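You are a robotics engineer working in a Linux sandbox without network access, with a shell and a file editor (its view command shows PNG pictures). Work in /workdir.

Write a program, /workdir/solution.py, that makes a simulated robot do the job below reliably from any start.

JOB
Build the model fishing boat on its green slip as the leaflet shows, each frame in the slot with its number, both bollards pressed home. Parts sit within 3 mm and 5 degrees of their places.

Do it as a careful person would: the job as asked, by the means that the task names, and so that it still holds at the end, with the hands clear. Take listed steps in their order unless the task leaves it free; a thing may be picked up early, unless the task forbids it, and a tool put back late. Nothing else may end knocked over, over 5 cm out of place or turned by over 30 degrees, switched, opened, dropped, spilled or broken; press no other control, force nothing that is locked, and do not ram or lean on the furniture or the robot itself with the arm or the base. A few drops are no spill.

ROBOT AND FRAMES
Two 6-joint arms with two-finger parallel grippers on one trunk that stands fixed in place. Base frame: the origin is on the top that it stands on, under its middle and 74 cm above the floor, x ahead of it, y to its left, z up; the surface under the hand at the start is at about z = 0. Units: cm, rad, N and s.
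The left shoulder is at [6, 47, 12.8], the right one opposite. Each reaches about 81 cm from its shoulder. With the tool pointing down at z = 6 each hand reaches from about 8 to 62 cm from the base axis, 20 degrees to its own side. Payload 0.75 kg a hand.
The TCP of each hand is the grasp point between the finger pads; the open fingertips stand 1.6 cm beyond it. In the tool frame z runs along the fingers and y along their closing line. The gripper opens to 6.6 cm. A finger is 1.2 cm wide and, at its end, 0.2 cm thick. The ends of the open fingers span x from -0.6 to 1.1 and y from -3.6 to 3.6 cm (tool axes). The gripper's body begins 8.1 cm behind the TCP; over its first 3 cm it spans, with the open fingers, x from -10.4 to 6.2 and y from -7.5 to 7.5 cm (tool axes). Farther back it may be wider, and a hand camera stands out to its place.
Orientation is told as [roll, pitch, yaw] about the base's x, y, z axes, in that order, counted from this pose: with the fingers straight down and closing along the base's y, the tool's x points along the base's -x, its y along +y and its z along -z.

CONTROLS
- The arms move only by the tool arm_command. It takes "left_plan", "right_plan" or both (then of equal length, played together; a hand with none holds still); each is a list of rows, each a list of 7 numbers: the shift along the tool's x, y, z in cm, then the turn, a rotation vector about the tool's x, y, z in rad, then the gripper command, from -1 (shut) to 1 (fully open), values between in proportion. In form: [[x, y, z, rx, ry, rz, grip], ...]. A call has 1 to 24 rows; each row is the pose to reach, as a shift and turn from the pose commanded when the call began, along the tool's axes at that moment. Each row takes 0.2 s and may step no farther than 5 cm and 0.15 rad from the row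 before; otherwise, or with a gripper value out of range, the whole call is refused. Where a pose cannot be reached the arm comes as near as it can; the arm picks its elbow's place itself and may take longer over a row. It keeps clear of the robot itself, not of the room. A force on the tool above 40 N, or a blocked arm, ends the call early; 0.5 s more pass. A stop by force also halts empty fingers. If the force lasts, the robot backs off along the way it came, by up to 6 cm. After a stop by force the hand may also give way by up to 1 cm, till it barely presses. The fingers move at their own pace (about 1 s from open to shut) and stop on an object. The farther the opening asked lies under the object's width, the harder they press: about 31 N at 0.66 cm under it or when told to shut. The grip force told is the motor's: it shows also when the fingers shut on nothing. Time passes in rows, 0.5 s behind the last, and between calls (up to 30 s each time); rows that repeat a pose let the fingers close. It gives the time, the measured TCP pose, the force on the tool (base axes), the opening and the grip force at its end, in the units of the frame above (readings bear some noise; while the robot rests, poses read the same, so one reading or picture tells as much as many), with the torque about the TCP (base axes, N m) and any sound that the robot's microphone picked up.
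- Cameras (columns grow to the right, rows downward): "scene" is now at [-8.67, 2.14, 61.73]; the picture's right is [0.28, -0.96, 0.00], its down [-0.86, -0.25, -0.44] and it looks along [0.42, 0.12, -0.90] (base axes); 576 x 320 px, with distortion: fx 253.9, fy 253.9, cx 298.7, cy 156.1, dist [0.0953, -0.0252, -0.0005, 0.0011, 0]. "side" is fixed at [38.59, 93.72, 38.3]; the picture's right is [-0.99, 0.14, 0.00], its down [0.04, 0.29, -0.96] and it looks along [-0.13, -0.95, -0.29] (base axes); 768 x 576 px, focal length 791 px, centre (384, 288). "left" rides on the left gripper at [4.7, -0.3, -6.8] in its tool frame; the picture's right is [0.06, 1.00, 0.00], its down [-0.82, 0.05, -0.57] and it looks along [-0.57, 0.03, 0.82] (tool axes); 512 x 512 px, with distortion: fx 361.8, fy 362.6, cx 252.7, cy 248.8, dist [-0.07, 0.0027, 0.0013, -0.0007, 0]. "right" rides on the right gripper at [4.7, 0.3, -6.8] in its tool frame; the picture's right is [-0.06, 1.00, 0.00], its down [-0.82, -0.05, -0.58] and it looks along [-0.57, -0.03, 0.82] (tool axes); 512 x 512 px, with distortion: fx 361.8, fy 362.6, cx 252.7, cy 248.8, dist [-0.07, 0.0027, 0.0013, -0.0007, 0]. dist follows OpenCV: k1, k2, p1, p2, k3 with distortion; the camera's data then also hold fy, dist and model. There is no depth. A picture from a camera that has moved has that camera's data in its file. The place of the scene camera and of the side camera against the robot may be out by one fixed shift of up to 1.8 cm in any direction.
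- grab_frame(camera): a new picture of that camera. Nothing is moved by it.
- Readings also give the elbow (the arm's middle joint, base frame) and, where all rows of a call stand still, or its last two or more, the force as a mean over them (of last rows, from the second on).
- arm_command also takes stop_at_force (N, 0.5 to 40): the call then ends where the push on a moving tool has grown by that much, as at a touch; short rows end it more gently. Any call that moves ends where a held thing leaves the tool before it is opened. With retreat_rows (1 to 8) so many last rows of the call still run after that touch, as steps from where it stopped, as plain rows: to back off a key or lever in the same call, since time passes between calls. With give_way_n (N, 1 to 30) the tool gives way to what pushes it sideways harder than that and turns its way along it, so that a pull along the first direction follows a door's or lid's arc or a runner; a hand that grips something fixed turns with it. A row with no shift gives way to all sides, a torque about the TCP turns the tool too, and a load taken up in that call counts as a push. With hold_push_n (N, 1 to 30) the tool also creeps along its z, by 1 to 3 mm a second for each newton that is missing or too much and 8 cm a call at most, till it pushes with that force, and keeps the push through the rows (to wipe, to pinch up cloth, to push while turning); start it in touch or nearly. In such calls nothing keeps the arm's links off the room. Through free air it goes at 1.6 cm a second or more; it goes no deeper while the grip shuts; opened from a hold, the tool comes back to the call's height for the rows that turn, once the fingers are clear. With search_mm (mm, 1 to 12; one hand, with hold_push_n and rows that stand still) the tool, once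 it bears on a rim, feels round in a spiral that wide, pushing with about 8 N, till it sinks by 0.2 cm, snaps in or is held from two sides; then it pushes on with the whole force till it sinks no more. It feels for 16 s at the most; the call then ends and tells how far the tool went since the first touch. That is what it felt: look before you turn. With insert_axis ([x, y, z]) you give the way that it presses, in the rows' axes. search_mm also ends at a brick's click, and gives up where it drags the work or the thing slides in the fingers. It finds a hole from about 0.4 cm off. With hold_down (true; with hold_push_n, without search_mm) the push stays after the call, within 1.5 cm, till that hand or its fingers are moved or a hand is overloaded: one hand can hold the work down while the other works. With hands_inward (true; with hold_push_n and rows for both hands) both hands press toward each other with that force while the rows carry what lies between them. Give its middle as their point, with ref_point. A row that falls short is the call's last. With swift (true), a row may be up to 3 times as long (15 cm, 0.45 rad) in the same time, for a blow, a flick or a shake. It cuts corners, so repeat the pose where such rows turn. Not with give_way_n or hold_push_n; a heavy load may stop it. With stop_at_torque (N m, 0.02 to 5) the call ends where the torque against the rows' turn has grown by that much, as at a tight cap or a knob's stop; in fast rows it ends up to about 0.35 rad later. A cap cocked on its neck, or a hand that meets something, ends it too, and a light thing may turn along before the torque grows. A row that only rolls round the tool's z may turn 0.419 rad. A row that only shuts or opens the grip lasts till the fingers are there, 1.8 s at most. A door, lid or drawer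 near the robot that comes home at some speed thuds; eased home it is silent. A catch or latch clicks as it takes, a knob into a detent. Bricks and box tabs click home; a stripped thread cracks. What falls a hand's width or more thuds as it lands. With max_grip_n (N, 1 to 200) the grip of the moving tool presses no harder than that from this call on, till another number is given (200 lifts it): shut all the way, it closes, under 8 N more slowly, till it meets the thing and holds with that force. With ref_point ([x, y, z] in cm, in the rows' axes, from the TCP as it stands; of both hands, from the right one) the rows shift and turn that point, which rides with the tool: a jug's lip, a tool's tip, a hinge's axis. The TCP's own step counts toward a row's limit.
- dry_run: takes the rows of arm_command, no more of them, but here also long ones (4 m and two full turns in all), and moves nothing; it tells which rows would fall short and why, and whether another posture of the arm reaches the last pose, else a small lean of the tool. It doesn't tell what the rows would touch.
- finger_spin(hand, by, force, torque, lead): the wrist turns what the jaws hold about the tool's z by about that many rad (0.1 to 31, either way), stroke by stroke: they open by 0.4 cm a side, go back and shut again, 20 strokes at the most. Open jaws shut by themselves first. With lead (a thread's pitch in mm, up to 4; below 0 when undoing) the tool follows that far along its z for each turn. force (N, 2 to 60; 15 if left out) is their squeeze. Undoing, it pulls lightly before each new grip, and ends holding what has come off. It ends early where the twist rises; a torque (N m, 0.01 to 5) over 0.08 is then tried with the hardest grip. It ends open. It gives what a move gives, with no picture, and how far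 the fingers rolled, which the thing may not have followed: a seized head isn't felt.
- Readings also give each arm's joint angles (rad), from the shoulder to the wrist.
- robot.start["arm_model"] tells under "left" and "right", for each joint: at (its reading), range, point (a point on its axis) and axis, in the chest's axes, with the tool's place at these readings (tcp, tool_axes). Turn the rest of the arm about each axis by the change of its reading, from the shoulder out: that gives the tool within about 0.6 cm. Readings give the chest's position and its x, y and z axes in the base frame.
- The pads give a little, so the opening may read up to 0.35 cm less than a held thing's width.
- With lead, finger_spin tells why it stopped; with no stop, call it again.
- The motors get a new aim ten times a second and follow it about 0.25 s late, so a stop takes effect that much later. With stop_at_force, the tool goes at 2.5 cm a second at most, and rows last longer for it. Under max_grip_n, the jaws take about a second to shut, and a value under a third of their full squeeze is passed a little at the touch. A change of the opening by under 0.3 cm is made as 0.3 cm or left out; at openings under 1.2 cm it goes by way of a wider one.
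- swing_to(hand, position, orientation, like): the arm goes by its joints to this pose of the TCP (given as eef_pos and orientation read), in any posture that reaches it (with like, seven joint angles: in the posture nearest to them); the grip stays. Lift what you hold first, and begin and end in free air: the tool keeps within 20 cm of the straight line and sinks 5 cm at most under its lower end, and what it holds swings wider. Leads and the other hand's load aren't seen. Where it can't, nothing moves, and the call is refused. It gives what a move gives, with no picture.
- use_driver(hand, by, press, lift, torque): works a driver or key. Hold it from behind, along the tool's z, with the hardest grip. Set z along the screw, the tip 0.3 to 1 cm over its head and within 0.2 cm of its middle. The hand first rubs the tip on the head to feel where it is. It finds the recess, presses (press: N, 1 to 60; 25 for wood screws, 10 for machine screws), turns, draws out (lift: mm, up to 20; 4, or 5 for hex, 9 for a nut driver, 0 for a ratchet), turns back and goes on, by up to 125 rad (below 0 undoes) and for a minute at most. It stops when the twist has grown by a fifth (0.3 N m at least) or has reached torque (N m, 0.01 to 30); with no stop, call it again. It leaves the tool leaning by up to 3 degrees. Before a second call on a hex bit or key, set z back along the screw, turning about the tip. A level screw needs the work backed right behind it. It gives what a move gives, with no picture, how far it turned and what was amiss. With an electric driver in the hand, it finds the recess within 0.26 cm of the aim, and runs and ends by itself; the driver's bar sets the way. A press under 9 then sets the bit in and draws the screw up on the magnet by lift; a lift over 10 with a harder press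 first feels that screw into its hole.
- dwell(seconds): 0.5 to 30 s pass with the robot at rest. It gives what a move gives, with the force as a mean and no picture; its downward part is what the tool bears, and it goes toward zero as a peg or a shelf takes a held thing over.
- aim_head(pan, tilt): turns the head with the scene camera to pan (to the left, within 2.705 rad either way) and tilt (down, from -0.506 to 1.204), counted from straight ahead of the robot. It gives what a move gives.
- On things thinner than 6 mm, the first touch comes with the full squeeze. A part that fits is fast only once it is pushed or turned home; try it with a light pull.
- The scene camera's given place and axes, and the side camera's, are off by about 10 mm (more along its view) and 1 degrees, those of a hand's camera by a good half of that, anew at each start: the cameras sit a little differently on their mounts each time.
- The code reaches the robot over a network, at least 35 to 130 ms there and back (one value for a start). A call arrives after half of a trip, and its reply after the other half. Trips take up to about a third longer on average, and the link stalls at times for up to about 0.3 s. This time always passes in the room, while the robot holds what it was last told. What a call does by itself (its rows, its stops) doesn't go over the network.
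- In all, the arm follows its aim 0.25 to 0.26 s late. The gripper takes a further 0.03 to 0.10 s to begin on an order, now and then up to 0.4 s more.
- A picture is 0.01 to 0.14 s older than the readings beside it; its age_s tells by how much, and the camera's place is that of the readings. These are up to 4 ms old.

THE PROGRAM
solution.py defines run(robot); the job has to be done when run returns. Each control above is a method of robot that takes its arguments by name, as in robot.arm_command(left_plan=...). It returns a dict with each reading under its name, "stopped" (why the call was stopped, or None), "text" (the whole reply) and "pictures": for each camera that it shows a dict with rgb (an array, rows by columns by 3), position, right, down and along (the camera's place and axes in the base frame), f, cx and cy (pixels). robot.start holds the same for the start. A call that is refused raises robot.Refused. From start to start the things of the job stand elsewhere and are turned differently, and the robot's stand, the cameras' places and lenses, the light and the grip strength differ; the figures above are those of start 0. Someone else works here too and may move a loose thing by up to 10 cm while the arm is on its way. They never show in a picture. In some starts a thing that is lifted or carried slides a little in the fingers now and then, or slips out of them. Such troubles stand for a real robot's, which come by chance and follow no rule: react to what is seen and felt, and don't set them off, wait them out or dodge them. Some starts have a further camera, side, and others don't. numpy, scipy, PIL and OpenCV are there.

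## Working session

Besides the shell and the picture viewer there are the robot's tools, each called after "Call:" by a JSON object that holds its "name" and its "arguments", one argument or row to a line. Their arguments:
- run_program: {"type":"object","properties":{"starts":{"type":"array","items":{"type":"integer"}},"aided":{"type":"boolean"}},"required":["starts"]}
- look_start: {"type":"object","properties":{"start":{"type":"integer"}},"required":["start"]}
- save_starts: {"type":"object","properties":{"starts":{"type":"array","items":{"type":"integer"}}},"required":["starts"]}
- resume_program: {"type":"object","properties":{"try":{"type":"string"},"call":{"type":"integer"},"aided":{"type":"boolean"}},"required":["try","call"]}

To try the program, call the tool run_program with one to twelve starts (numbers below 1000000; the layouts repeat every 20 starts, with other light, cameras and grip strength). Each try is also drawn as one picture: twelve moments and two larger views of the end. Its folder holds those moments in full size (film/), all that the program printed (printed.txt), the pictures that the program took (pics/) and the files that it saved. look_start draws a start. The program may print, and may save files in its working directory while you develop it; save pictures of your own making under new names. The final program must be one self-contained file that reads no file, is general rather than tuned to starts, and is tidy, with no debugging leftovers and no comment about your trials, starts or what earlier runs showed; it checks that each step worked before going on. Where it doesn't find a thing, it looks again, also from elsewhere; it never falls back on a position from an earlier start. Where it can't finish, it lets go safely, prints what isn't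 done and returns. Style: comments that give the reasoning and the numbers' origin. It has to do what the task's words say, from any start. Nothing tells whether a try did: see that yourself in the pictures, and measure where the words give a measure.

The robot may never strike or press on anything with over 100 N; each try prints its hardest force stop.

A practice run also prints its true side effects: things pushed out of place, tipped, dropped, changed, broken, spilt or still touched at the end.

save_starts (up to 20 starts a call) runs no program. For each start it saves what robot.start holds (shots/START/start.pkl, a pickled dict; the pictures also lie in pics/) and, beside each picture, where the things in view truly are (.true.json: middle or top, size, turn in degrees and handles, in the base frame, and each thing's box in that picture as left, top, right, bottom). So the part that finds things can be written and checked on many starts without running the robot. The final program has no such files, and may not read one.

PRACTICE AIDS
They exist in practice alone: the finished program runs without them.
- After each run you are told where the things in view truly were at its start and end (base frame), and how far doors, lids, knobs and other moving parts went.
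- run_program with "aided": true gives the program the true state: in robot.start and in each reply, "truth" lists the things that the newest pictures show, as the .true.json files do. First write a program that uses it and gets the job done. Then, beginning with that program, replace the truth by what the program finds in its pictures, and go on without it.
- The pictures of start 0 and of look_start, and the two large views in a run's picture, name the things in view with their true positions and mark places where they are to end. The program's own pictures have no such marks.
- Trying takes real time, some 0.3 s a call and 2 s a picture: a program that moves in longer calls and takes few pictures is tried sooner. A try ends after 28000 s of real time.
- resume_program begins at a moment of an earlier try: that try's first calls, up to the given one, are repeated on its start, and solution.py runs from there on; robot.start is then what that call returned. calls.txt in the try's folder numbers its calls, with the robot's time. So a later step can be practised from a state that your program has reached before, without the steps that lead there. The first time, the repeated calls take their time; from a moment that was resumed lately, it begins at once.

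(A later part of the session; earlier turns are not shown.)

```bash
cd /workdir && ls -d src_0* && diff -rq src src_039; sed -n 288,312p src/job.py && cat src/scout.py
```

```text
src_033
src_037
src_038
src_039
        """The free hand leaves if it is near these joint angles of the other arm."""
        if self.room(eye, [name], way).clearance(self.belief.angles(eye)[None], WIDEST, None, 3)[0] < 2.9:
            self.rest(eye)

    def watch(self, eye, name, way):
        """The free hand looks at a part, clear of the other arm's way, till its place against its seat is sure."""
        b = self.belief
        self.arms[eye].jaws(WIDEST)
        # Seen from above, a pin that leans looks like one that has sunk.
        where = ((11, 24), (5, 32)) if kind(name) in ('bollard', 'mast') else ((13, 24), (8, 70))
        for _ in range(3):
            # A view that can tell the part's place all by itself is wanted, since the part may slip later on.
            later = b.copy()
            later.loosen(name, 0.05, 0.01)
            point = apply(b.pose(name), (0, 0, -0.8 * (b.holder[name] in HANDS)))
            self.travel(eye, self.viewpoint(eye, point, lambda seen: self.sway(name, seen), later, *where, way))
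            self.expect(eye, name)
            debug('  sway %.2f' % (10 * self.sway(name, b)))
            if self.sway(name, b) < 0.05:
                break

    def put(self, hand, name, turn):
        """Lowers a held part into its seat, rim by rim, under the eye of the other hand."""
        b, arm, eye = self.belief, self.arms[hand], other(hand)
        mate, _, rims = JOINTS[name]
from grasp import *

# ---- Looking about ----

REST = np.array([0.0, -0.45, 1.75, 0.0, 1.6, 0.0])       # hand in front of its shoulder, high up, fingers down
BEYOND_BOW = np.array([4, -30])                          # where the parts without a rack are laid out
TALLEST = 8.0                                            # no part that lies loose reaches this high


def find_slip(picture):
    """The robot's base in the board's frame, from the green slip in a picture of the scene camera; or None."""
    step = 0.4
    x, y = np.meshgrid(np.arange(5, 60, step), np.arange(-50, 50, step), indexing='ij')
    Q = apply(inv(picture.told), np.stack([x, y, np.full_like(x, 2.87)], -1))
    red, green, blue = cv2.remap(picture.blurred(2), picture.project(Q).astype(np.float32), None, cv2.INTER_LINEAR).T
    mask = ((green > red + 0.03) & (green > blue + 0.02)).T.astype(np.uint8)
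    _, labels, stats, _ = cv2.connectedComponentsWithStats(cv2.morphologyEx(mask, cv2.MORPH_CLOSE, np.ones((5, 5))))
    for k in 1 + np.argsort(-stats[1:, cv2.CC_STAT_AREA])[:3]:
        centre, size, angle = cv2.minAreaRect(np.float32([x[labels == k], y[labels == k]]).T)
        if abs(max(size) - 36) < 4 and abs(min(size) - 9.5) < 3:
            yaw = np.radians(angle + 90 * (size[0] > size[1]))
            return inv(pose((*centre, 0), rot(EZ * ((yaw + np.pi / 2) % np.pi - np.pi / 2))))
    return None


def borne_out(support, name, share=0.5):
    """Whether a picture showed enough of a body's edges, and showed them where they are believed to be."""
    return name in support and support[name][0] > share and support[name][1] >= 10


def belied(support, name):
    """Whether a picture should have shown a body clearly, and did not."""
    return name in support and support[name][0] < 0.4 and support[name][1] >= 20


class Scout:
    """Moves the hands about the table and keeps the belief true with their cameras."""

    def __init__(self, robot):
        self.robot = robot
        self.belief = Belief(np.eye(4), robot.start)
        self.arms = {hand: Arm(robot, self.belief, hand) for hand in HANDS}
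        self.lens = {hand: Picture(robot.start['pictures'][hand]) for hand in HANDS}
        self.unseen = list(racked())

    def room(self, hand, without=(), partner=None):
        """What this hand has to keep clear of; partner are the other arm's joint angles, if not the present ones."""
        b = self.belief
        parts = [(name, b.pose(name)) for name, holder in b.holder.items() if holder != hand and name not in without]
        partner = [b.angles(other(hand))] if partner is None else partner
        return Room(b, hand, parts, [(q, b.width[other(hand)]) for q in partner])

    def load(self, hand):
        name = self.belief.held(hand)
        return name and (name, self.belief.value[name])

    def travel(self, hand, q):
        b = self.belief
        corners = self.room(hand).route(b.angles(hand), q, b.width[hand], self.load(hand))
        if corners is None:
            raise Trouble(f'the {hand} arm has no free way')
        way = np.concatenate([between(a, c, 0.5)[1:] for a, c in zip(corners, corners[1:])])
        self.arms[hand].follow(way, 2.0 if b.held(hand) else 3.0)

    def rest(self, hand):
        if np.linalg.norm((self.belief.q[hand] - REST) * LEVER) > 5:
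            self.travel(hand, REST)

    def free_hand(self, point):
        """The hand that is to look at a point, with its fingers out of the picture and the other arm out of its way."""
        b = self.belief
        hand = min(HANDS, key=lambda h: (bool(b.held(h)), np.linalg.norm(apply(b.value['stand'], SHOULDER[h]) - point)))
        if np.linalg.norm(b.tool(other(hand))[:2, 3] - point[:2]) < 35 and not b.held(other(hand)):
            self.rest(other(hand))
        self.arms[hand].jaws(WIDEST)
        return hand

    def shoot(self, hand):
        self.lens[hand] = Picture(self.robot.grab_frame(camera=hand)['pictures'][hand])
        return self.belief.see(self.lens[hand], hand)

    def look(self, hand, needed=()):
        """Takes a picture in, and tells how well it bears out each body.

        A fit that belies the board, or misses one of the needed bodies, would spoil the calibration and is dropped."""
        b = self.belief
        before = dict(b.value), b.cov.copy()
        support = self.shoot(hand)
        astray = belied(support, 'board') and support['board'][1] > 80
        if astray or not all(borne_out(support, name, 0.65) for name in needed):
            debug('   picture dropped')
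            b.value, b.cov = before
            return {}
        return support

    # Choosing where to look from

    def vantages(self, hand, points, distances, dips, partner=None):
        """Joint angles, clear of everything, that aim the camera from some random side at one of the points each."""
        b, rng, n = self.belief, self.belief.rng, len(points)
        turn, dip = rng.uniform(-np.pi, np.pi, n), np.radians(rng.uniform(*dips, n))
        sight = np.column_stack([np.cos(turn) * np.cos(dip), np.sin(turn) * np.cos(dip), -np.sin(dip)])
        cameras = np.tile(np.eye(4), (n, 1, 1))
        cameras[:, :3, 3] = points - sight * rng.uniform(*distances, (n, 1))
        # Any roll will do. The picture's upper half is free of the fingers, so the point is put a little high in it.
        facing = Rot.from_euler('ZYZ', np.column_stack([turn, np.pi / 2 + dip, rng.uniform(-np.pi, np.pi, n)]))
        cameras[:, :3, :3] = (facing * Rot.from_rotvec(rng.uniform(-0.35, -0.05, (n, 1)) * EX)).as_matrix()
        tools = cameras @ inv(b.value[hand + ' mount'])
        if JOINTS.keys() - b.holder.keys():
            lowest = apply(tools, ARM_BALLS[6][:, :3])[..., 2].min(1)
            tools = tools[(lowest > TALLEST + 3) & (tools[:, 2, 3] > TALLEST + 2)]
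        q = b.solve(hand, tools)
        q = q[slack(q - b.value[hand + ' offset']) > 0.1][:2500]
        q = q[self.room(hand, partner=partner).clearance(q, WIDEST, self.load(hand), 2.5) > 2.4]
        if len(q) < 8 and distances[1] < 45:
            farther, steeper = (distances[0], distances[1] + 6), (dips[0], min(dips[1] + 8, 90))
            return self.vantages(hand, points, farther, steeper, partner)
        if not len(q):
            raise Trouble(f'the {hand} hand has no place to look from')
        return q[:300]

    def viewpoint(self, hand, point, doubt, belief=None, distances=(13, 24), dips=(8, 70), partner=None):
        """Joint angles from which a picture aimed at a point leaves the least doubt."""
        b, rng = belief or self.belief, self.belief.rng
        q = self.vantages(hand, np.tile(point, (12000, 1)), distances, dips, partner)
        effort = np.linalg.norm((q - b.angles(hand)) * LEVER, axis=1)
        tried = np.argsort(effort * rng.uniform(0.3, 1, len(q)))[:30]
        return q[min(tried, key=lambda k: doubt(b.foresee(self.lens[hand], hand, q[k])) * (1 + effort[k] / 300))]

    def inspect(self, name, hand=None, distances=(15, 26), dips=(20, 80), needed=()):
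        """Looks at a part from where a picture would tell most about it, even if it has shifted a little."""
        b = self.belief
        hand = hand or self.free_hand(b.middle(name))
        weights = np.r_[1, 1, 0.5, np.full(2, MESHES[name].radius / 2), MESHES[name].radius / 2 * (not is_round(name))]

        def doubt(seen):
            A = adjoint(inv(b.pose(name) @ pose(MESHES[name].centre))) @ seen.twist(name) * weights[:, None]
            return np.sqrt(np.trace(A @ seen.cov @ A.T))

        later = b.copy()
        later.loosen(name, 0.03, 0.01)
        self.travel(hand, self.viewpoint(hand, b.middle(name), doubt, later, distances, dips))
        return self.look(hand, needed)

    # Finding

    def find_board(self):
        """Finds the board by the head's camera, and enters all that has its place on it."""
        b = self.belief
        for arm in self.arms.values():
            arm.swing(REST)
        for pan, tilt in ((0, 1.05), (0, 0.85), (0.35, 1.0), (-0.35, 1.0)):
            self.robot.aim_head(pan=pan, tilt=tilt)
            stand = find_slip(Picture(self.robot.grab_frame(camera='scene')['pictures']['scene']))
            if stand is not None:
                break
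        else:
            raise Trouble('the green slip is not to be seen')
        b.value['stand'] = stand
        b.fasten('slip', 'board', np.eye(4), 0.005, 0.0005)
        b.jog(0.1)
        for name, T in racked().items():
            b.place(name, T, (0.1, 0.1, 0.01), 0.015)

    def calibrate(self):
        """Fixes each camera's seat and arm by a few pictures of the board."""
        for hand, names in (('left', ('frame 4', 'keel', 'stringer 1')), ('right', ('tall mast', 'keel'))):
            self.rest(other(hand))
            needed = ('board', f'{hand} finger +', f'{hand} finger -')
            if not any(self.inspect('deck', hand, (30, 36), (50, 90), needed) for _ in range(6)):
                raise Trouble(f'the {hand} camera does not show the board')
            for name in names:
                support = self.inspect(name, hand, (20, 28))
                self.unseen = [part for part in self.unseen if not borne_out(support, part, 0.6)]

    def survey(self):
        """Finds the parts that have no rack, and makes sure of those that have not shown in theirs."""
        b = self.belief
        self.seek(list(JOINTS), BEYOND_BOW, 17)
        if {'bollard 1', 'bollard 2'} <= b.holder.keys() and b.middle('bollard 1')[1] > b.middle('bollard 2')[1]:
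            b.swap('bollard 1', 'bollard 2')
        while self.unseen:
            self.check(self.unseen.pop())

    def check_boat(self):
        """Looks for the slip with all that is on it, farther and farther from where it was."""
        b = self.belief
        T = b.value['slip']
        for scale in (0.3, 1.5, 5):
            b.jog(scale)
            if borne_out(self.inspect('slip', None, (28, 36), (35, 80)), 'boat'):
                return
            b.value['slip'] = T
        raise Trouble('the slip is not where it was')

    def check(self, name):
        """Looks whether a part is where it is believed to be, and seeks it if it is not."""
        b = self.belief
        T = b.pose(name)
        b.loosen(name, 0.15, 0.04)
        if not borne_out(self.inspect(name), name, 0.55) and not self.confirm(name, T, 1.5):
            self.seek([name], apply(T, MESHES[name].centre), 8)

    def confirm(self, name, T, shift=0.3):
        """Whether the part is at about T: it is sought anew in a close picture, and must then show in a second one."""
        b = self.belief
        b.forget(name)
        b.place(name, T, (shift, shift, 0.5), 0.2)
        point, far = b.middle(name), max(17, 1.7 * MESHES[name].radius)
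        hand = self.free_hand(point)
        try:
            # From straight above, a part that is upside down may look the same.
            self.travel(hand, self.viewpoint(hand, point, lambda seen: np.linalg.norm(seen.doubt(name)), None,
                                             (far, far + 9), (45, 70)))
        finally:
            b.forget(name)
        self.look(hand)
        # Each way in which it may lie gets a belief of its own, and the second picture helps to choose among them.
        rivals, scores = [], []
        for merit, T in Ground(b, self.lens[hand], hand).find(name, [(T, shift)])[:4]:
            if merit > 0.25 and np.linalg.norm(apply(T, MESHES[name].centre) - point) < 3 + 4 * shift:
                rival = b.copy()
                rival.place(name, T, 0.2, 0.1)
                rival.fit(self.lens[hand], hand)
                rivals.append((merit, rival))
        if rivals:
            b.become(rivals[0][1])
            trusted, lens = self.inspect(name, hand, (far - 3, far + 9)), self.lens[hand]
            for merit, rival in rivals if trusted else ():
                for arm in HANDS:
                    rival.read(arm, b.q[arm], b.width[arm])
                support, view = rival.see(lens, hand), rival.view(lens, hand)
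                scores.append(borne_out(support, name, 0.55)
                              and merit + support[name][0] * Colours(lens, view).share(view, name))
                debug('      rival', round(merit, 2), np.round(support.get(name, 0), 2), round(float(scores[-1]), 2), rival.middle(name).round(1), rival.pose(name)[2, :3].round(2))
        if any(scores):
            b.become(rivals[np.argmax(scores)][1])
            debug('found', name, round(max(scores), 2), b.middle(name).round(1), b.pose(name)[2, :3].round(2))
            return True
        b.forget(name)
        debug('refuted', name, point.round(1))
        return False

    def overlook(self, odds):
        """Looks down on as much as can be of the likely places; their odds fall where it has seen the ground."""
        b, rng = self.belief, self.belief.rng
        points = PLACES[rng.choice(len(PLACES), 3000, p=odds ** 2 / (odds ** 2).sum())]
        hand = self.free_hand(points[0])
        lens = self.lens[hand]
        fingers = View(lens, b.camera(hand), [body for body in b.bodies(hand) if body[0].startswith(hand)])
        free = np.uint8(faces(fingers) < 0)

        def covered(camera, mask):
            """The places that lie near enough, and well inside the free part of a picture."""
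            Q = apply(inv(camera), PLACES)
            mask = cv2.erode(mask, np.ones((13, 13)), borderValue=0)
            inside = cv2.remap(mask, np.float32(lens.project(Q) / 4)[None], None, cv2.INTER_NEAREST)[0]
            return (inside > 0) & (Q[:, 2] > 0) & (np.linalg.norm(Q, axis=1) < 1.35 * camera[2, 3])

        def worth(q):
            camera = b.value['stand'] @ fk(hand, q) @ b.value[hand + ' mount']
            return odds[covered(camera, free)].sum() / (1 + np.linalg.norm((q - b.angles(hand)) * LEVER) / 400)

        self.travel(hand, max(self.vantages(hand, points, (28, 36), (58, 90)), key=worth))
        self.look(hand)
        ground = Ground(b, self.lens[hand], hand)
        odds[covered(ground.camera, free)] *= 0.5
        odds[covered(ground.camera, np.ascontiguousarray(ground.colours.bare[2::4, 2::4]))] *= 0.4
        return ground

    def seek(self, names, near, spread):
        """Looks over the table, from this place outward, till the parts are found."""
        b, refuted = self.belief, []
        odds = np.exp(-0.5 * (np.linalg.norm(PLACES[:, :2] - near[:2], axis=1) / spread) ** 3) + 0.002
        for count in range(30):
            missing = [name for name in names if name not in b.holder]
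            if not missing:
                return
            # A part may have been refuted only for a poor view of it, so each place gets another chance later.
            if count % 6 == 5:
                refuted.clear()
            ground = self.overlook(odds)
            sightings = [(merit, name, T) for name in missing for merit, T in ground.find(name)
                         if merit > (0.15 if kind(name) == 'bollard' else 0.3)]
            # The large parts come first, since a bit of one of them may look like a small one.
            for merit, name, T in sorted(sightings, key=lambda one: (kind(one[1]) == 'bollard', -one[0])):
                middle, eye = apply(T, MESHES[name].centre), ground.camera[:3, 3]
                taken = [apply(b.pose(part), cloud(MESHES[part], COARSE)) for part in missing if part in b.holder]
                taken += [place[None] for what, place, best in refuted if what == kind(name) and merit < best + 0.1]
                off_sight = (np.linalg.norm(np.cross(P - eye, unit(middle - eye)), axis=1).min() for P in taken)
                if name in b.holder or min(off_sight, default=np.inf) < 0.8:
                    continue
                if not self.confirm(name, T):
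                    refuted.append((kind(name), middle, merit))
        debug('not found', missing)
```

```bash
cd /workdir && cat src/belief.py
```

```text
import copy
from scipy.linalg import block_diag
from sight import *
from kit import *

# ---- What the robot believes ----


def weigh(S, weight, camera):
    """The weighted transpose of one body's edge samples, for least squares.

    Errors of shape and shading are shared by a body's edges, so no number of them says more than about 0.1 mm,
    0.1 degrees, and 0.3 % of its distance."""
    W, middle = S['twist'].T * weight, S['P'].mean(0)
    depth = np.r_[0.003 * (middle - camera[:3, 3]), 0, 0, 0]
    floor = np.column_stack([adjoint(pose(middle)) * np.repeat((0.008, 0.0015), 3), depth])
    return np.linalg.solve(np.eye(6) + W @ S['twist'] @ floor @ floor.T, W)


class Belief:
    """One Kalman filter over the robot's place, the errors of its arms and cameras, and the pose of every part.

    The tools truly lie several degrees from where they are read. Fixed joint offsets, sag under gravity and the
    camera's seat explain that to about 0.5 mm; the rest is play, which is forgotten as a joint moves."""

    PLAY = np.array([0.0015, 0.0015, 0.0015, 0.002, 0.002, 0.002])

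    def __init__(self, stand, start):
        self.value, self.at, self.cov = {}, {}, np.zeros((0, 0))       # at: a quantity's rows in the covariance
        self.q, self.width = {}, {}                                    # the readings of each arm
        self.holder, self.fast = {}, set()                             # what each part rides with; the seated ones
        self.rng = np.random.default_rng(0)
        self.add('stand', stand, [1.5, 1.5, 0.1, 0.002, 0.002, 0.03])
        for hand in HANDS:
            self.q[hand], self.width[hand] = joints(start, hand), start[hand + '_width']
            mount = inv(fk(hand, self.q[hand])) @ Picture(start['pictures'][hand]).told
            self.add(hand + ' mount', mount, [0.3, 0.3, 0.6, 0.008, 0.008, 0.008])
            self.add(hand + ' offset', np.zeros(6), [0.015, 0.015, 0.02, 0.025, 0.03, 0.03])
            self.add(hand + ' sag', np.zeros(6), [1e-4, 0.01, 0.01, 0.01, 0.01, 1e-4])
            self.add(hand + ' play', np.zeros(6), self.PLAY)
            self.add(hand + ' jaws', np.zeros(2), [0.015, 0.015])

    def add(self, name, value, sigma):
        """Enters a quantity anew, unrelated to all others."""
        if name not in self.at:
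            n = len(self.cov)
            self.at[name] = slice(n, n + len(sigma))
            self.cov = np.pad(self.cov, (0, len(sigma)))
        k = self.at[name]
        self.value[name] = value
        self.cov[k], self.cov[:, k] = 0, 0
        self.cov[k, k] = np.diag(np.square(sigma))

    def place(self, name, T, shift, turn):
        """Enters a part that lies loose at about T, to within a shift and a turn in the board's axes."""
        self.holder[name] = 'board'
        self.add(name, T, np.full(6, 1e-4))
        self.loosen(name, shift, turn)

    def fasten(self, name, holder, T, shift, turn):
        """Enters a part that sits at T on another. It has only its play there, whatever a shadow may suggest."""
        self.holder[name] = holder
        self.add(name, T, np.r_[np.broadcast_to(shift, 3), np.broadcast_to(turn, 3)])
        self.fast.add(name)

    def forget(self, name):
        for rider in [part for part, holder in self.holder.items() if holder == name]:
            self.hand_over(rider, 'board')
        self.holder.pop(name, None)
        self.fast.discard(name)

    def swap(self, one, two):
        """Two like parts trade names."""
        for table in (self.value, self.at, self.holder):
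            table[one], table[two] = table[two], table[one]

    def loosen(self, name, shift, turn, frame=None):
        """A part may have shifted and turned by this much, in the given frame or else about its own middle."""
        T = self.pose(name)
        A = adjoint(inv(T) @ (pose(self.middle(name)) if frame is None else frame))
        L = A * np.r_[np.broadcast_to(shift, 3), np.broadcast_to(turn, 3)]
        self.cov[self.at[name], self.at[name]] += L @ L.T

    def slip(self, name, scale):
        """A held part may have slipped by about scale (cm), mainly along the pads."""
        pads = self.tool(self.holder[name]) @ pose(TIP)
        self.loosen(name, scale * np.array([1, 0.4, 1]), scale * np.array([0.2, 0.4, 0.2]), pads)

    def jog(self, scale):
        """The boat may have been pushed by about scale (cm): the slip slides, the keel rolls by up to 1.5 degrees."""
        self.loosen('slip', (scale, scale, 0), (0, 0, 0.07 * scale))
        if 'keel' in self.fast:
            self.loosen('keel', 0, EY * min(0.15 * scale, 0.015), self.pose('keel'))

    def fade(self, name, keep, sigma):
        """Forgets all but a share of what is known of a quantity that wanders by sigma about zero."""
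        k = self.at[name]
        keep = np.broadcast_to(keep, self.value[name].shape)
        self.value[name] = self.value[name] * keep
        self.cov[k] *= keep[:, None]
        self.cov[:, k] *= keep
        self.cov[k, k] += np.diag((1 - keep ** 2) * np.square(sigma))

    def copy(self):
        twin = copy.copy(self)
        for name in ('value', 'at', 'cov', 'q', 'width', 'holder', 'fast'):
            setattr(twin, name, getattr(self, name).copy())
        return twin

    def become(self, twin):
        vars(self).update(vars(twin.copy()))

    def read(self, hand, q, width=None):
        """Takes in an arm's joint readings and its opening."""
        self.fade(hand + ' play', np.exp(-np.abs(q - self.q[hand]) / 0.03), self.PLAY)
        self.q[hand] = q
        if width is not None:
            self.fade(hand + ' jaws', np.exp(-abs(width - self.width[hand]) / 0.1), 0.015)
            self.width[hand] = width

    def hand_over(self, name, holder):
        """From now on the part rides with this holder: a hand, the board or another part."""
        T, before = self.pose(name), self.twist(name)
        self.holder[name], self.value[name] = holder, inv(self.pose(holder)) @ T
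        self.fast.discard(name)
        F = np.eye(len(self.cov))
        F[self.at[name]] = adjoint(inv(T)) @ (before - self.twist(holder))
        self.cov = F @ self.cov @ F.T

    def held(self, hand):
        return next((name for name, holder in self.holder.items() if holder == hand), None)

    # Poses in the board's frame

    @staticmethod
    def load(hand, q):
        """Gravity's torque on each joint, as a share of its greatest, for equal masses at elbow, wrist and hand."""
        frames, J = links(hand, q), joint_twists(hand, q)
        masses = ((2, frames[2][:3, 3]), (3, frames[3][:3, 3]), (6, apply(frames[6], (0, 0, -11))))
        torque = sum(-(J[2] + J[3] * p[1] - J[4] * p[0]) * (np.arange(6) < n) for n, p in masses)
        return torque / (1, 150, 70, 9, 9, 1)

    def error(self, hand, q):
        """How far the true joint angles are from these readings."""
        offset, sag, play = (self.value[f'{hand} {name}'] for name in ('offset', 'sag', 'play'))
        return offset + sag * self.load(hand, q) + play

    def angles(self, hand):
        return self.q[hand] + self.error(hand, self.q[hand])

    def tool(self, hand):
        return self.value['stand'] @ fk(hand, self.angles(hand))

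    def camera(self, hand):
        return self.tool(hand) @ self.value[hand + ' mount']

    def pose(self, name):
        if name in self.holder:
            return self.pose(self.holder[name]) @ self.value[name]
        return self.tool(name) if name in HANDS else np.eye(4)

    def middle(self, name):
        return apply(self.pose(name), MESHES[name].centre)

    def solve(self, hand, T):
        """The true joint angles that put the tool at T."""
        return ik(hand, inv(self.value['stand']) @ T)

    # How each pose moves with the filter's state, as a motion about the board's origin

    def tool_twist(self, hand):
        A = np.zeros((6, len(self.cov)))
        A[:, self.at['stand']] = adjoint(self.value['stand'])
        J = adjoint(self.value['stand']) @ joint_twists(hand, self.angles(hand))
        A[:, self.at[hand + ' offset']] = A[:, self.at[hand + ' play']] = J
        A[:, self.at[hand + ' sag']] = J * self.load(hand, self.q[hand])
        return A

    def twist(self, name):
        if name in self.holder:
            A = self.twist(self.holder[name])
            A[:, self.at[name]] = adjoint(self.pose(name))
            return A
        hand = name.split()[0]
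        A = self.tool_twist(hand) if hand in HANDS else np.zeros((6, len(self.cov)))
        if name.endswith('camera'):
            A[:, self.at[hand + ' mount']] = adjoint(self.camera(hand))
        elif 'finger' in name:
            A[:3, self.at[hand + ' jaws'].start + name.endswith('-')] = self.tool(hand)[:3, 1]
        return A

    def doubt(self, name, against='board', point=None):
        """Standard deviations of a part's place and turn against another body, in the board's axes."""
        point = self.middle(name) if point is None else point
        A = adjoint(pose(-np.asarray(point))) @ (self.twist(name) - self.twist(against))
        return np.sqrt(np.einsum('ij,jk,ik->i', A, self.cov, A).clip(0))

    def bodies(self, eye):
        """All that this hand's camera may see."""
        out = [(name, MESHES[name], np.eye(4)) for name in ('table', 'leaflet', 'board')]
        out += [(name, MESHES[name], self.value['stand'] @ T) for name, T in STAND]
        out += [(name, MESHES[name], self.pose(name)) for name in self.holder]
        for hand in HANDS:
            frames = self.value['stand'] @ np.array(links(hand, self.angles(hand)))
            for k, side in enumerate('+-'):
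                y = (0.5 - k) * self.width[hand] + self.value[hand + ' jaws'][k]
                out.append((f'{hand} finger {side}', MESHES['finger ' + side], frames[6] @ pose((0, y, 0))))
            if hand != eye:
                out += [('arm', mesh, frames[link] @ T) for link, mesh, T in ARM_MESHES]
        return out

    def shift(self, base, step):
        for name, k in self.at.items():
            self.value[name] = base[name] @ nudge(step[k]) if base[name].ndim == 2 else base[name] + step[k]

    # Pictures

    def view(self, picture, hand):
        view = View(picture, self.camera(hand), self.bodies(hand))
        eye = self.twist(hand + ' camera')
        view.twists = np.array([self.twist(name) - eye for name in view.names])
        return view

    def foresee(self, picture, hand, q):
        """The belief as it would be after a picture from joint angles q that showed just what is expected."""
        twin = self.copy()
        twin.read(hand, q - self.error(hand, q))
        view = twin.view(picture, hand)
        S = view.sample(8)
        contrast = (np.abs(S['expect']).max(1) / 0.5).clip(0, 1) ** 2
        seen = np.flatnonzero(np.bincount(S['owner'], contrast, len(view.names)) > 3)
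        if len(seen):
            M = block_diag(*(weigh(pick(S, mine), 0.5 * contrast[mine], view.camera) @ S['twist'][mine]
                             for mine in S['owner'] == seen[:, None]))
            A = np.concatenate(view.twists[seen])
            AP = A @ twin.cov
            twin.cov -= AP.T @ np.linalg.solve(np.eye(len(M)) + M @ AP @ A.T, M @ AP)
        return twin

    def acquire(self, picture, hand):
        """Wide search: a step of the state that brings every doubtful body to within a pixel or two of its picture.

        First the hand's own fingers, which fix the camera's seat, then the board with all that is sure on it,
        which fixes the arm, then the other hand and each doubtful part by itself."""
        base, cov, step = dict(self.value), self.cov, np.zeros(len(self.cov))
        view = self.view(picture, hand)
        S = view.sample(8)
        parts = [name for name in view.names if name in self.holder]
        sure = [name for name in parts if self.holder[name] not in HANDS
                and (self.doubt(name) * np.repeat((1, MESHES[name].radius), 3)).max() < 0.25]
        groups = [[f'{hand} finger +', f'{hand} finger -'], ['board'] + sure]
        groups += [[name] for name in parts if name not in sure]
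        groups += [[f'{other(hand)} finger +', f'{other(hand)} finger -']]
        for group in groups:
            owners = [view.names.index(name) for name in group if name in view.names]
            mine = pick(S, np.isin(S['owner'], owners))
            if len(mine['P']) < 8:
                continue
            A = view.twists[owners[0]]
            size, ways = np.linalg.eigh(A @ cov @ A.T)
            spread = ways * np.sqrt(size.clip(1e-12))
            J = mine['twist'] @ spread / np.sqrt(len(mine['P']))
            if np.linalg.norm(J) < 1.8:
                continue
            u = search(picture, view.camera, lambda scale: view.sample_of(owners, scale), spread, self.rng)
            J = np.linalg.qr(J, mode='r')
            H, found = J @ np.linalg.solve(spread, A), J @ u
            gain = cov @ H.T @ np.linalg.inv(H @ cov @ H.T + 0.4 ** 2 * np.eye(len(H)))
            step, cov = step + gain @ found, cov - gain @ H @ cov
            self.shift(base, step)
            view = self.view(picture, hand)
            S = view.sample(8)
        self.value = base
        return step

    def see(self, picture, hand):
        """Takes a picture in. What it does not bear out is loosened and fitted again, and the better fit is kept."""
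        for arm in HANDS:
            self.fade(arm + ' play', 0.96, self.PLAY)
        prior = dict(self.value), self.cov.copy()
        support = self.fit(picture, hand)
        for scale in (1, 2.5):
            poor = [name for name, (share, count) in support.items()
                    if share < 0.6 and count >= 15 and name not in self.fast]
            if not poor:
                break
            best = self.value, self.cov
            self.value, self.cov = dict(prior[0]), prior[1].copy()
            for name in poor:
                arm = next((h for h in HANDS if name.startswith(h)), hand)
                if name == 'boat':
                    self.jog(0.15 * scale)
                elif self.holder.get(name) in HANDS:
                    self.slip(name, 0.2 * scale)
                elif name in self.holder:
                    # What lies on the ground may slide, but will hardly rise or tilt, whatever its shadow suggests.
                    up = 0.1 if self.holder[name] == 'board' else 1
                    self.loosen(name, 0.1 * scale * np.array([1, 1, up]), 0.025 * scale * np.array([up, up, 1]))
                elif name == 'board' or arm != hand:
                    k = self.at[arm + ' play']
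                    self.cov[k, k] += np.diag((2 * scale * self.PLAY) ** 2)
            again = self.fit(picture, hand)
            gain = sum((again[name][0] - share) * count for name, (share, count) in support.items()
                       if name in again and name != 'boat')
            if gain > 0.1 * min(support[name][1] for name in poor) + 4:
                support = again
            else:
                self.value, self.cov = best
        # Pictures share their errors, so many of them must not add up to certainty.
        for name in support.keys() & self.holder.keys() - self.fast:
            self.loosen(name, 0.003, 0.0005)
        self.jog(0.004)
        return support

    def fit(self, picture, hand):
        """Fits everything in view to the picture's edges.

        Returns, for each body in view and for the boat as a whole, the share of its edges that the picture bears
        out, and the number of its clear ones."""
        step = self.acquire(picture, hand)
        base = dict(self.value)
        size, ways = np.linalg.eigh(self.cov)
        L = ways * np.sqrt(size.clip(1e-14))
        u = np.linalg.solve(L, step)
        for widths, least in (((3, 2.2, 1.6), 0), ((1.6, 1.2, 1, 1), 0.3)):
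            self.shift(base, L @ u)
            view, origin = self.view(picture, hand), u
            S = view.sample(4)
            where, score = edge_profiles(picture, S, int(2.5 * widths[0] + 2))
            A, owner = view.twists @ L, S['owner']
            contrast = np.where(S['unknown'], 0.5, np.abs(S['expect']).max(1)).clip(0.05, 0.5)
            clear = contrast > 0.25
            for width in widths:
                offset = (S['twist'] * (A @ (u - origin))[owner]).sum(1)
                found, weight = match(where, score, offset, width)
                weight = weight / (1 + ((found - offset) / width) ** 2)
                H, g, support = np.eye(len(u)), np.zeros(len(u)), {}
                for k, name in enumerate(view.names):
                    mine = owner == k
                    if (mine & clear).sum() < 4:
                        continue
                    # In the shade, it may be just the edges that should be faint that show.
                    share = max(np.average(weight[mine] > 0.25, weights=w[mine]) for w in (clear, contrast))
                    support[name] = share, (mine & clear).sum()
                    if support[name][0] < least:
                        continue
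                    J, W = S['twist'][mine], weigh(pick(S, mine), weight[mine] / (1.3 * width) ** 2, view.camera)
                    H += A[k].T @ W @ J @ A[k]
                    g += A[k].T @ W @ (found[mine] + J @ A[k] @ origin)
                u = np.linalg.solve(H, g)
        self.shift(base, L @ u)
        self.cov = L @ np.linalg.solve(H, L.T)
        if self.fast & support.keys():
            shares, counts = np.transpose([support[name] for name in self.fast & support.keys()])
            support['boat'] = np.average(shares, weights=counts), counts.sum()
        return support
```

```bash
cd /workdir && cat src/find.py src/arm.py
```

```text
from belief import *

# ---- Finding parts that may lie anywhere ----

CELL, SPAN, WAYS = 0.2, 24, 16        # the ground's grid (cm), its half width, and the number of edge directions
LEVEL = 0.5                           # edges are taken to lie at a multiple of this height
PLACES = np.stack(np.meshgrid(np.arange(-20, 40, 2.0), np.arange(-62, 63, 2.0), [0.5]), -1).reshape(-1, 3)
SHADE = np.float32([0.925, 0.985, 1.09])      # in the shade, blue falls off more than red
QUARTER = pose(R=rot(EZ * np.pi / 2))


def kind(name):
    return name.rstrip(' 123456').split()[-1]


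def is_round(name):
    return kind(name) in ('funnel', 'bollard', 'mast')


def floor(xy):
    """The height of the ground at these places: the table's, the board's or the slip's."""
    height = np.zeros(xy.shape[:-1])
    for middle, size, top in FLATS:
        height[(np.abs(xy - middle) < np.array(size) / 2).all(-1)] = top
    return height


def grounded(mesh, up):
    """The pose of a mesh that touches the ground at the origin with this direction of its own pointing up."""
    R = axes(up, EX if abs(up[1]) > 0.7 else EY).T
    return pose(-np.r_[(R @ mesh.centre)[:2], (mesh.V @ R[2]).min()], R)


def resting(name):
    """The poses in which a part can lie on level ground at the origin, but for a turn about the vertical."""
    ups = dict(keel=(EX, -EX), frame=(EY,), stringer=(EZ,), deck=(EZ, -EZ), wheelhouse=(EZ, -EZ, EX, EY),
               hatch=(EZ, -EZ), roof=(EZ, -EZ), funnel=(EZ, -EZ, EX), bollard=((1, 0, 0.1), -EZ), mast=(EX,))
    return [grounded(MESHES[name], up) for up in ups[kind(name)]]


def like_paint(logs, paint):
    """How much (0 to 1) log colours look like a paint in more or less light.

    Tints hold to about 0.04, except that gloss washes a strong colour out toward the lamp's white."""
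    own = LOG_COLOUR[paint] - LOG_COLOUR[PAINT['white']]
    own = (own - (own @ THIRD)[..., None]).astype(np.float32)
    d = logs - LOG_COLOUR[paint].astype(np.float32)
    light = d @ THIRD
    tint = d - light[..., None] * SHADE
    tint = tint - own * ((tint * own).sum(-1) / ((own * own).sum(-1) + 0.1)).clip(-0.3, 0.1)[..., None]
    return np.exp(-0.5 * ((tint * tint).sum(-1) / 0.08 ** 2 + (light / np.where(light > 0, 0.5, 1.2)) ** 2))


def faces(view):
    """The face that every fourth pixel of a view shows, or -1."""
    pixels = np.stack(np.meshgrid(*(np.arange(2, n, 4) for n in view.picture.size)), -1)
    return view.cast(view.picture.rays(pixels))[0][1].reshape(pixels.shape[:2])


class Colours:
    """A picture's log colours as they would be in standard light, taken from the board and the table in it."""

    def __init__(self, picture, view):
        face = faces(view)
        ground = [k for k, name in enumerate(view.names) if name in ('table', 'board', 'slip')]
        bare = np.isin(view.tri_owner[face], ground) & (face >= 0)
        level = bare & (view.up[face] > 0.9)
        excess = (picture.blurred(1)[2::4, 2::4] - LOG_COLOUR[view.paint[face]])[level]
        self.logs = picture.blurred(1) - np.float32(np.median(excess, 0) if len(excess) > 200 else -0.15)
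        self.bare = cv2.resize(cv2.erode(np.uint8(bare), np.ones((2, 2))), picture.size.tolist())

    def share(self, view, name):
        """How much the pixels that should show a part have its colours."""
        k = view.names.index(name)
        corners = view.picture.project(view.tris[view.tri_owner == k].reshape(-1, 3)).clip(0, view.picture.size - 1)
        pixels = np.stack(np.meshgrid(*np.linspace(corners.min(0), corners.max(0), 40).T), -1).astype(np.float32)
        face = view.cast(view.picture.rays(pixels))[0][1].reshape(40, 40)
        mine = (view.tri_owner[face] == k) & (face >= 0)
        logs = cv2.remap(self.logs, pixels, None, cv2.INTER_LINEAR)
        return like_paint(logs[mine], view.paint[face[mine]]).mean() if mine.any() else 0


class Ground:
    """A picture laid flat on the ground, in which parts are sought by their colours and their outlines from above."""

    def __init__(self, belief, picture, hand):
        self.belief, self.picture, self.hand = belief, picture, hand
        self.camera = camera = belief.camera(hand)
        sight = camera[:3, :3] @ (0, -0.15, 1)
        centre = camera[:3, 3] - sight * camera[2, 3] / min(sight[2], -0.5)
        self.xy = centre[:2] + np.stack(np.meshgrid(*[np.arange(-SPAN, SPAN, CELL)] * 2, indexing='ij'), -1)
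        self.floor = floor(self.xy)
        self.colours = Colours(picture, View(picture, camera, belief.bodies(hand)))
        self.flats, self.maps = {}, {}

    def flat(self, level):
        """The cells' colours if they lie this high above the ground, their slopes, and which cells are in sight."""
        if level not in self.flats:
            Q = apply(inv(self.camera), np.dstack([self.xy, self.floor + level * LEVEL]))
            uv = self.picture.project(Q).astype(np.float32)
            logs = cv2.remap(self.colours.logs, uv, None, cv2.INTER_LINEAR)
            seen = cv2.erode(cv2.remap(self.colours.bare, uv, None, cv2.INTER_NEAREST), np.ones((3, 3))) > 0
            seen &= ((self.xy > PLACES[0, :2]) & (self.xy < PLACES[-1, :2])).all(-1)
            self.flats[level] = logs, 3 * np.array(np.gradient(cv2.GaussianBlur(logs, (0, 0), 0.8), axis=(0, 1))), seen
        return self.flats[level]

    def edges(self, level, way, expect):
        """How much each cell looks like an edge at this height, facing this way, with this step in colour."""
        if (level, way, expect) not in self.maps:
            _, (dx, dy), seen = self.flat(level)
            c, s = np.float32([np.cos(way * 2 * np.pi / WAYS), np.sin(way * 2 * np.pi / WAYS)])
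            want = np.float32(expect)
            across, along = likeness(c * dx + s * dy, want, False), np.abs((c * dy - s * dx) @ THIRD)
            score = (across / (across + along + 0.1 + 0.4 * np.linalg.norm(want))).astype(np.float32)
            self.maps[level, way, expect] = np.where(seen, score, np.float32(0.1))
        return self.maps[level, way, expect]

    def patches(self, level, paints):
        """How much more each cell looks like one of these paints than like bare wood."""
        if (level, paints) not in self.maps:
            logs, _, seen = self.flat(level)
            mine, wood = (np.max([like_paint(logs, p) for p in ps], 0)
                          for ps in (paints, (PAINT['table'], PAINT['board'])))
            self.maps[level, paints] = np.where(seen, mine / (mine + wood + 0.1), 0.1).astype(np.float32)
        return self.maps[level, paints]

    def outline(self, name, rest):
        """Points on a resting part's edges as seen from straight above, their directions and steps in colour."""
        mesh = MESHES[name]
        view = View(self.picture, pose((0, 0, 20 + 2 * mesh.radius), rot(EX * np.pi)),
                    [(name, mesh, rest), ('ground', box_mesh((200, 200, 1), 'board'), pose((0, 0, -0.5)))])
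        S = view.sample(2, owners=[0])
        contrast = np.linalg.norm(S['expect'], axis=1)
        S = pick(S, contrast > min(0.4 * contrast.max(), 0.1))
        S = pick(S, slice(None, None, len(S['P']) // 50 + 1))
        # An edge is the same from either side, so all are taken from light to dark.
        sense = np.where(S['expect'].sum(1) > 0, -1, 1)[:, None]
        normal = S['normal'] * sense
        return S['P'], np.arctan2(-normal[:, 1], normal[:, 0]), list(map(tuple, (S['expect'] * sense * 4).round() / 4))

    def mean(self, points, maps):
        """For each cell, the mean of the maps at these offsets from it."""
        n, pad = len(self.xy), int(np.abs(points[:, :2]).max() / CELL) + 2
        total = np.zeros((n + 2 * pad, n + 2 * pad), np.float32)
        for (i, j), one in zip(pad - np.round(points[:, :2] / CELL).astype(int), maps):
            total[i:i + n, j:j + n] += one
        return total[pad:-pad, pad:-pad] / len(points)

    def guesses(self, name):
        """The poses at which a part fits best, best first, each with its score."""
        found, mesh = [], MESHES[name]
        # Points inside a part show one of its paints from whichever side it is seen.
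        inside = cloud(mesh, 0.3)
        inside = 0.85 * inside[::len(inside) // 30 + 1] + 0.15 * mesh.centre
        for rest in resting(name):
            P, facing, expect = self.outline(name, rest)
            body = apply(rest, inside)
            paints = tuple(np.unique(mesh.paint[mesh.N @ rest[2, :3] > (0.9 if name in ('roof', 'hatch') else -1)]))
            patches = [self.patches(level, paints) for level in np.round(body[:, 2] / LEVEL).astype(int)]
            upright = abs(rest[2, 2]) > 0.9
            whole = 2 * np.pi if not upright or name in ('keel', 'deck') else 0.01 if is_round(name) else np.pi
            levels = np.round(P[:, 2] / LEVEL).astype(int)
            best, turn = np.zeros(self.floor.shape), np.zeros(self.floor.shape)
            for yaw in np.arange(0, whole, min(1.5 * CELL / np.linalg.norm(P[:, :2], axis=1).max(), 0.2)):
                R = rot(EZ * yaw)
                ways = np.round((facing + yaw) * WAYS / (2 * np.pi)).astype(int) % WAYS
                score = self.mean(P @ R.T, map(self.edges, levels, ways, expect)) * self.mean(body @ R.T, patches)
                turn[score > best] = yaw
                best = np.maximum(best, score)
            for _ in range(3):
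                i, j = np.unravel_index(best.argmax(), best.shape)
                found.append((best[i, j], pose((*self.xy[i, j], self.floor[i, j]), rot(EZ * turn[i, j])) @ rest))
                best[max(i - 6, 0):i + 7, max(j - 6, 0):j + 7] = 0
        self.maps = {}
        return sorted(found, key=lambda guess: -guess[0])

    def find(self, name, hints=()):
        """Places where the part seems to be, best first: the merit (0 to 1) and the pose of each.

        The best guesses and the hints are fitted to the picture, and judged by their edges and their colours."""
        guesses, fitted, found = self.guesses(name), [], []
        tries = [(T, 0.3) for score, T in guesses[:5] if score > max(0.07, 0.5 * guesses[0][0])]
        tries += list(hints)
        if name in ('hatch', 'roof', 'wheelhouse'):
            tries += [(T @ QUARTER, shift) for T, shift in tries[:1] + list(hints) if abs(T[2, 2]) > 0.7]
        for T, shift in tries:
            twin = self.belief.copy()
            twin.place(name, T, (shift, shift, 0.3), (0.12, 0.12, 0.12))
            share, count = twin.fit(self.picture, self.hand).get(name, (0, 0))
            if count >= 8:
                merit = share * self.colours.share(twin.view(self.picture, self.hand), name)
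                fitted.append((merit, twin.pose(name), twin.middle(name)))
                debug('     ', name, 'edge %.2f/%d merit %.2f' % (share, count, merit), T[2, :3].round(1), twin.middle(name).round(1))
        for merit, T, middle in sorted(fitted, key=lambda one: -one[0]):
            if all(np.linalg.norm(middle - apply(known, MESHES[name].centre)) > 1.2 or T[:3, 2] @ known[:3, 2] < 0.75
                   for _, known in found):
                found.append((merit, T))
        return found
from room import *

# ---- Moving the arms ----

SOME_JOINTS = np.arange(1, 64)[:, None] >> np.arange(6) & 1          # every choice of one or more joints


class Trouble(Exception):
    """A step did not go as planned."""


class Arm:
    """Drives one arm by its joint angles, since that is where sag and friction act."""

    # From moves in free air (rad): how far each joint hangs under its full load, and trails when it has moved.
    SAG = np.array([0, -0.027, -0.008, -0.012, -0.010, 0])
    DRAG = np.array([0.004, 0.009, 0.006, 0.0025, 0.002, 0.004])
    STIFFNESS = 25000                  # N cm for each rad by which the shoulder or the elbow is held back

    def __init__(self, robot, belief, hand):
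        self.robot, self.belief, self.hand = robot, belief, hand
        self.aim, self.grip, self.reply = belief.q[hand], 1.0, robot.start
        self.trim, self.pull = np.zeros(6), np.zeros(6)

    def note(self, reply):
        self.reply = reply
        for hand in HANDS:
            self.belief.read(hand, joints(reply, hand), reply[hand + '_width'])

    def aims(self, way):
        """The commands that lead the joints from where they are along these true angles."""
        way = np.array(way)
        moves = np.diff(np.vstack([self.belief.angles(self.hand), way]), axis=0)
        self.pull, aims = np.zeros(6), []
        for q, move in zip(way, moves):
            self.pull = (self.pull + move / 0.004).clip(-1, 1)
            q = q - self.belief.error(self.hand, q)
            aims.append(q + self.SAG * Belief.load(self.hand, q) + self.DRAG * self.pull + self.trim)
        return aims

    def swing(self, q):
        """Goes to these joint readings by an absolute command, so that the commanded pose is known afterwards."""
        T = fk(self.hand, q)
        turn = Rot.from_matrix(T[:3, :3] @ np.diag([-1.0, 1, -1])).as_euler('xyz')
        self.note(self.robot.swing_to(hand=self.hand, position=T[:3, 3].tolist(), orientation=turn.tolist(),
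                                      like=np.insert(q, 2, 0).tolist()))
        self.aim, self.pull = q, np.zeros(6)

    def settle(self):
        """Commands the arm to stay where it is. After a stop or a search, its commanded pose may be 2 cm from there."""
        q = self.aim = self.belief.q[self.hand]
        self.swing(q + self.SAG * Belief.load(self.hand, q) + self.trim)

    def play(self, aims, **options):
        """Plays one row for each aim."""
        for k in range(0, len(aims), 24):
            T = fk(self.hand, self.aim)
            rows = [difference(T, fk(self.hand, q)).tolist() + [self.grip] for q in aims[k:k + 24]]
            self.note(self.robot.arm_command(**{self.hand + '_plan': rows}, **options))
            self.aim = aims[k + len(rows) - 1]
            q = self.belief.q[self.hand]
            if self.reply['stopped'] or np.linalg.norm((self.aim - q) * LEVER) > 6:
                debug('STOP', self.aim.round(2), q.round(2), [l for l in self.reply.get('text', '').split('\n') if not l.startswith(('left_', 'right_', 'chest', 'head'))])
                why, self.trim = self.reply['stopped'] or 'it cannot go on', np.zeros(6)
                self.settle()
                raise Trouble(f'the {self.hand} arm stopped short: {why}')

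    def follow(self, way, step):
        """Moves along a close chain of true joint angles, by about step (cm) a row, easing in and out."""
        chain = np.array([self.aim] + self.aims(way))
        T = fk(self.hand, chain)
        length = np.maximum(np.linalg.norm(np.diff(T[:, :3, 3], axis=0), axis=1) / step,
                            np.linalg.norm(rotvec(inv(T[:-1]) @ T[1:]), axis=1) / min(0.05 * step, 0.12))
        length = np.r_[0, np.cumsum(length + 1e-9)]
        count = int(length[-1]) + 3
        pace = np.minimum(np.minimum(np.arange(1, count + 1), np.arange(count, 0, -1)), 2)
        at = np.cumsum(pace) / pace.sum() * length[-1]
        self.play(list(np.column_stack([np.interp(at, length, column) for column in chain.T])))

    def line(self, T):
        """True joint angles along the straight line from where the tool is to T."""
        start = self.belief.tool(self.hand)
        step = difference(start, T)
        count = int(np.linalg.norm(step * (1, 1, 1, 10, 10, 10)) / 0.3) + 1
        way = self.belief.solve(self.hand, np.array([start @ nudge(step * (k + 1) / count) for k in range(count)]))
        if np.abs(np.diff(np.vstack([self.belief.angles(self.hand), way]), axis=0)).max() > 0.3:
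            raise Trouble(f'the {self.hand} arm cannot go straight there')
        return way

    def slide(self, T, step=0.6, learn=True):
        """A straight move. In free air, what it misses by goes into the next command."""
        way = self.line(T)
        moved = np.abs(way[-1] - self.belief.angles(self.hand)) > 0.004
        self.follow(way, step)
        if learn:
            self.trim += (0.6 * np.where(moved, 1, 0.5) * (way[-1] - self.belief.angles(self.hand))).clip(-0.006, 0.006)

    def inch(self, step):
        """Turns some joints a little. The others are eased to the middle of their dead bands, where they stick."""
        pull, self.pull = self.pull, np.sign(step)
        aim = self.aim + self.DRAG * (self.pull - pull) * (1, 1, 1, 0, 0, 1)
        count = int(np.linalg.norm(step * LEVER) / 0.25) + 1
        # The wrist follows a small turn only with the next shift of the tool, so the shoulder rocks in its dead band.
        rock = np.eye(6)[1] * 0.006 * (-self.pull[1] or 1)
        self.play([aim + step * (k + 1) / count for k in range(count)] + [aim + step + rock, aim + step])

    def levers(self, point):
        """How a point that rides with the tool moves for a radian of each joint."""
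        twists = adjoint(self.belief.value['stand']) @ joint_twists(self.hand, self.belief.angles(self.hand))
        return twists[:3] - skew(point) @ twists[3:]

    def align(self, points, goals, near, upright=0.25, tries=15):
        """Brings points of the tool's frame to within near of their goals; a miss in height counts upright times.

        A joint sticks and slips, and lands about 2 mrad off; so each try turns only the joints that are worth it."""
        weights = np.array([1, 1, upright])
        for _ in range(tries):
            P = apply(self.belief.tool(self.hand), points)
            miss = (goals - P) * weights
            if np.linalg.norm(miss, axis=1).max() < near:
                break
            J = np.concatenate([self.levers(p) * weights[:, None] for p in P] + [2 * np.eye(6)]) * SOME_JOINTS[:, None]
            wanted = np.r_[miss.ravel(), np.zeros(6)]
            steps = np.linalg.pinv(J) @ wanted * SOME_JOINTS
            left = np.einsum('nij,nj->ni', J, steps) - wanted
            step = steps[((left ** 2).sum(1) + (0.002 ** 2 * J ** 2).sum((1, 2))).argmin()]
            self.inch(step)

    def correct(self, T):
        """Makes good what friction has left of a move to T. The tries are few, since the fingers may be blocked."""
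        points = np.array([TIP, TIP - 5 * EZ])
        self.align(points, apply(T, points), 0.25, 1, 3)
        if np.linalg.norm(apply(self.belief.tool(self.hand), TIP) - apply(T, TIP)) > 0.5:
            raise Trouble(f'the {self.hand} arm does not get there')

    def lower(self, point, depth):
        """Lowers a point by the shoulder alone. That is about as high as the deck, so the point goes straight down."""
        self.inch(np.eye(6)[1] * depth / -self.levers(point)[2, 1])

    def take_up(self, point):
        """Lowers a point in small steps till the shoulder follows; its dead band may swallow up to 0.7 cm."""
        height = self.belief.tool(self.hand)[2, 3]
        for _ in range(5):
            self.lower(point, 0.15)
            if self.belief.tool(self.hand)[2, 3] < height - 0.06:
                break

    def arc(self, point, height):
        """The motion that lower undoes: the shoulder alone raises a point by this height."""
        shoulder = self.belief.value['stand'] @ links(self.hand, self.belief.angles(self.hand))[1]
        return shoulder @ pose(R=rot(EY * height / self.levers(point)[2, 1])) @ inv(shoulder)

    def push(self, point, force):
        """Adds to the force with which an upright tool presses down on a point, and adds no force sideways."""
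        self.inch(-force * self.levers(point)[2] * (0, 1, 1, 0, 0, 0) / self.STIFFNESS)

    def feel(self):
        """Lets the robot feel round for the hole that a held part rests beside."""
        down = fk(self.hand, self.aim)[:3, :3].T @ -EZ
        self.note(self.robot.arm_command(**{self.hand + '_plan': [[0, 0, 0, 0, 0, 0, self.grip]] * 2},
                                         hold_push_n=4, search_mm=2.5, insert_axis=down.tolist()))
        debug('      feel', self.reply['stopped'])
        self.settle()

    def jaws(self, opening):
        grip = float(np.clip(2 * opening / WIDEST - 1, -1, 1))
        if grip != self.grip:
            self.grip = grip
            self.play([self.aim] * 2)

    def shut(self, force):
        self.grip = -1.0
        self.play([self.aim], max_grip_n=force)
        self.play([self.aim] * 2)
```

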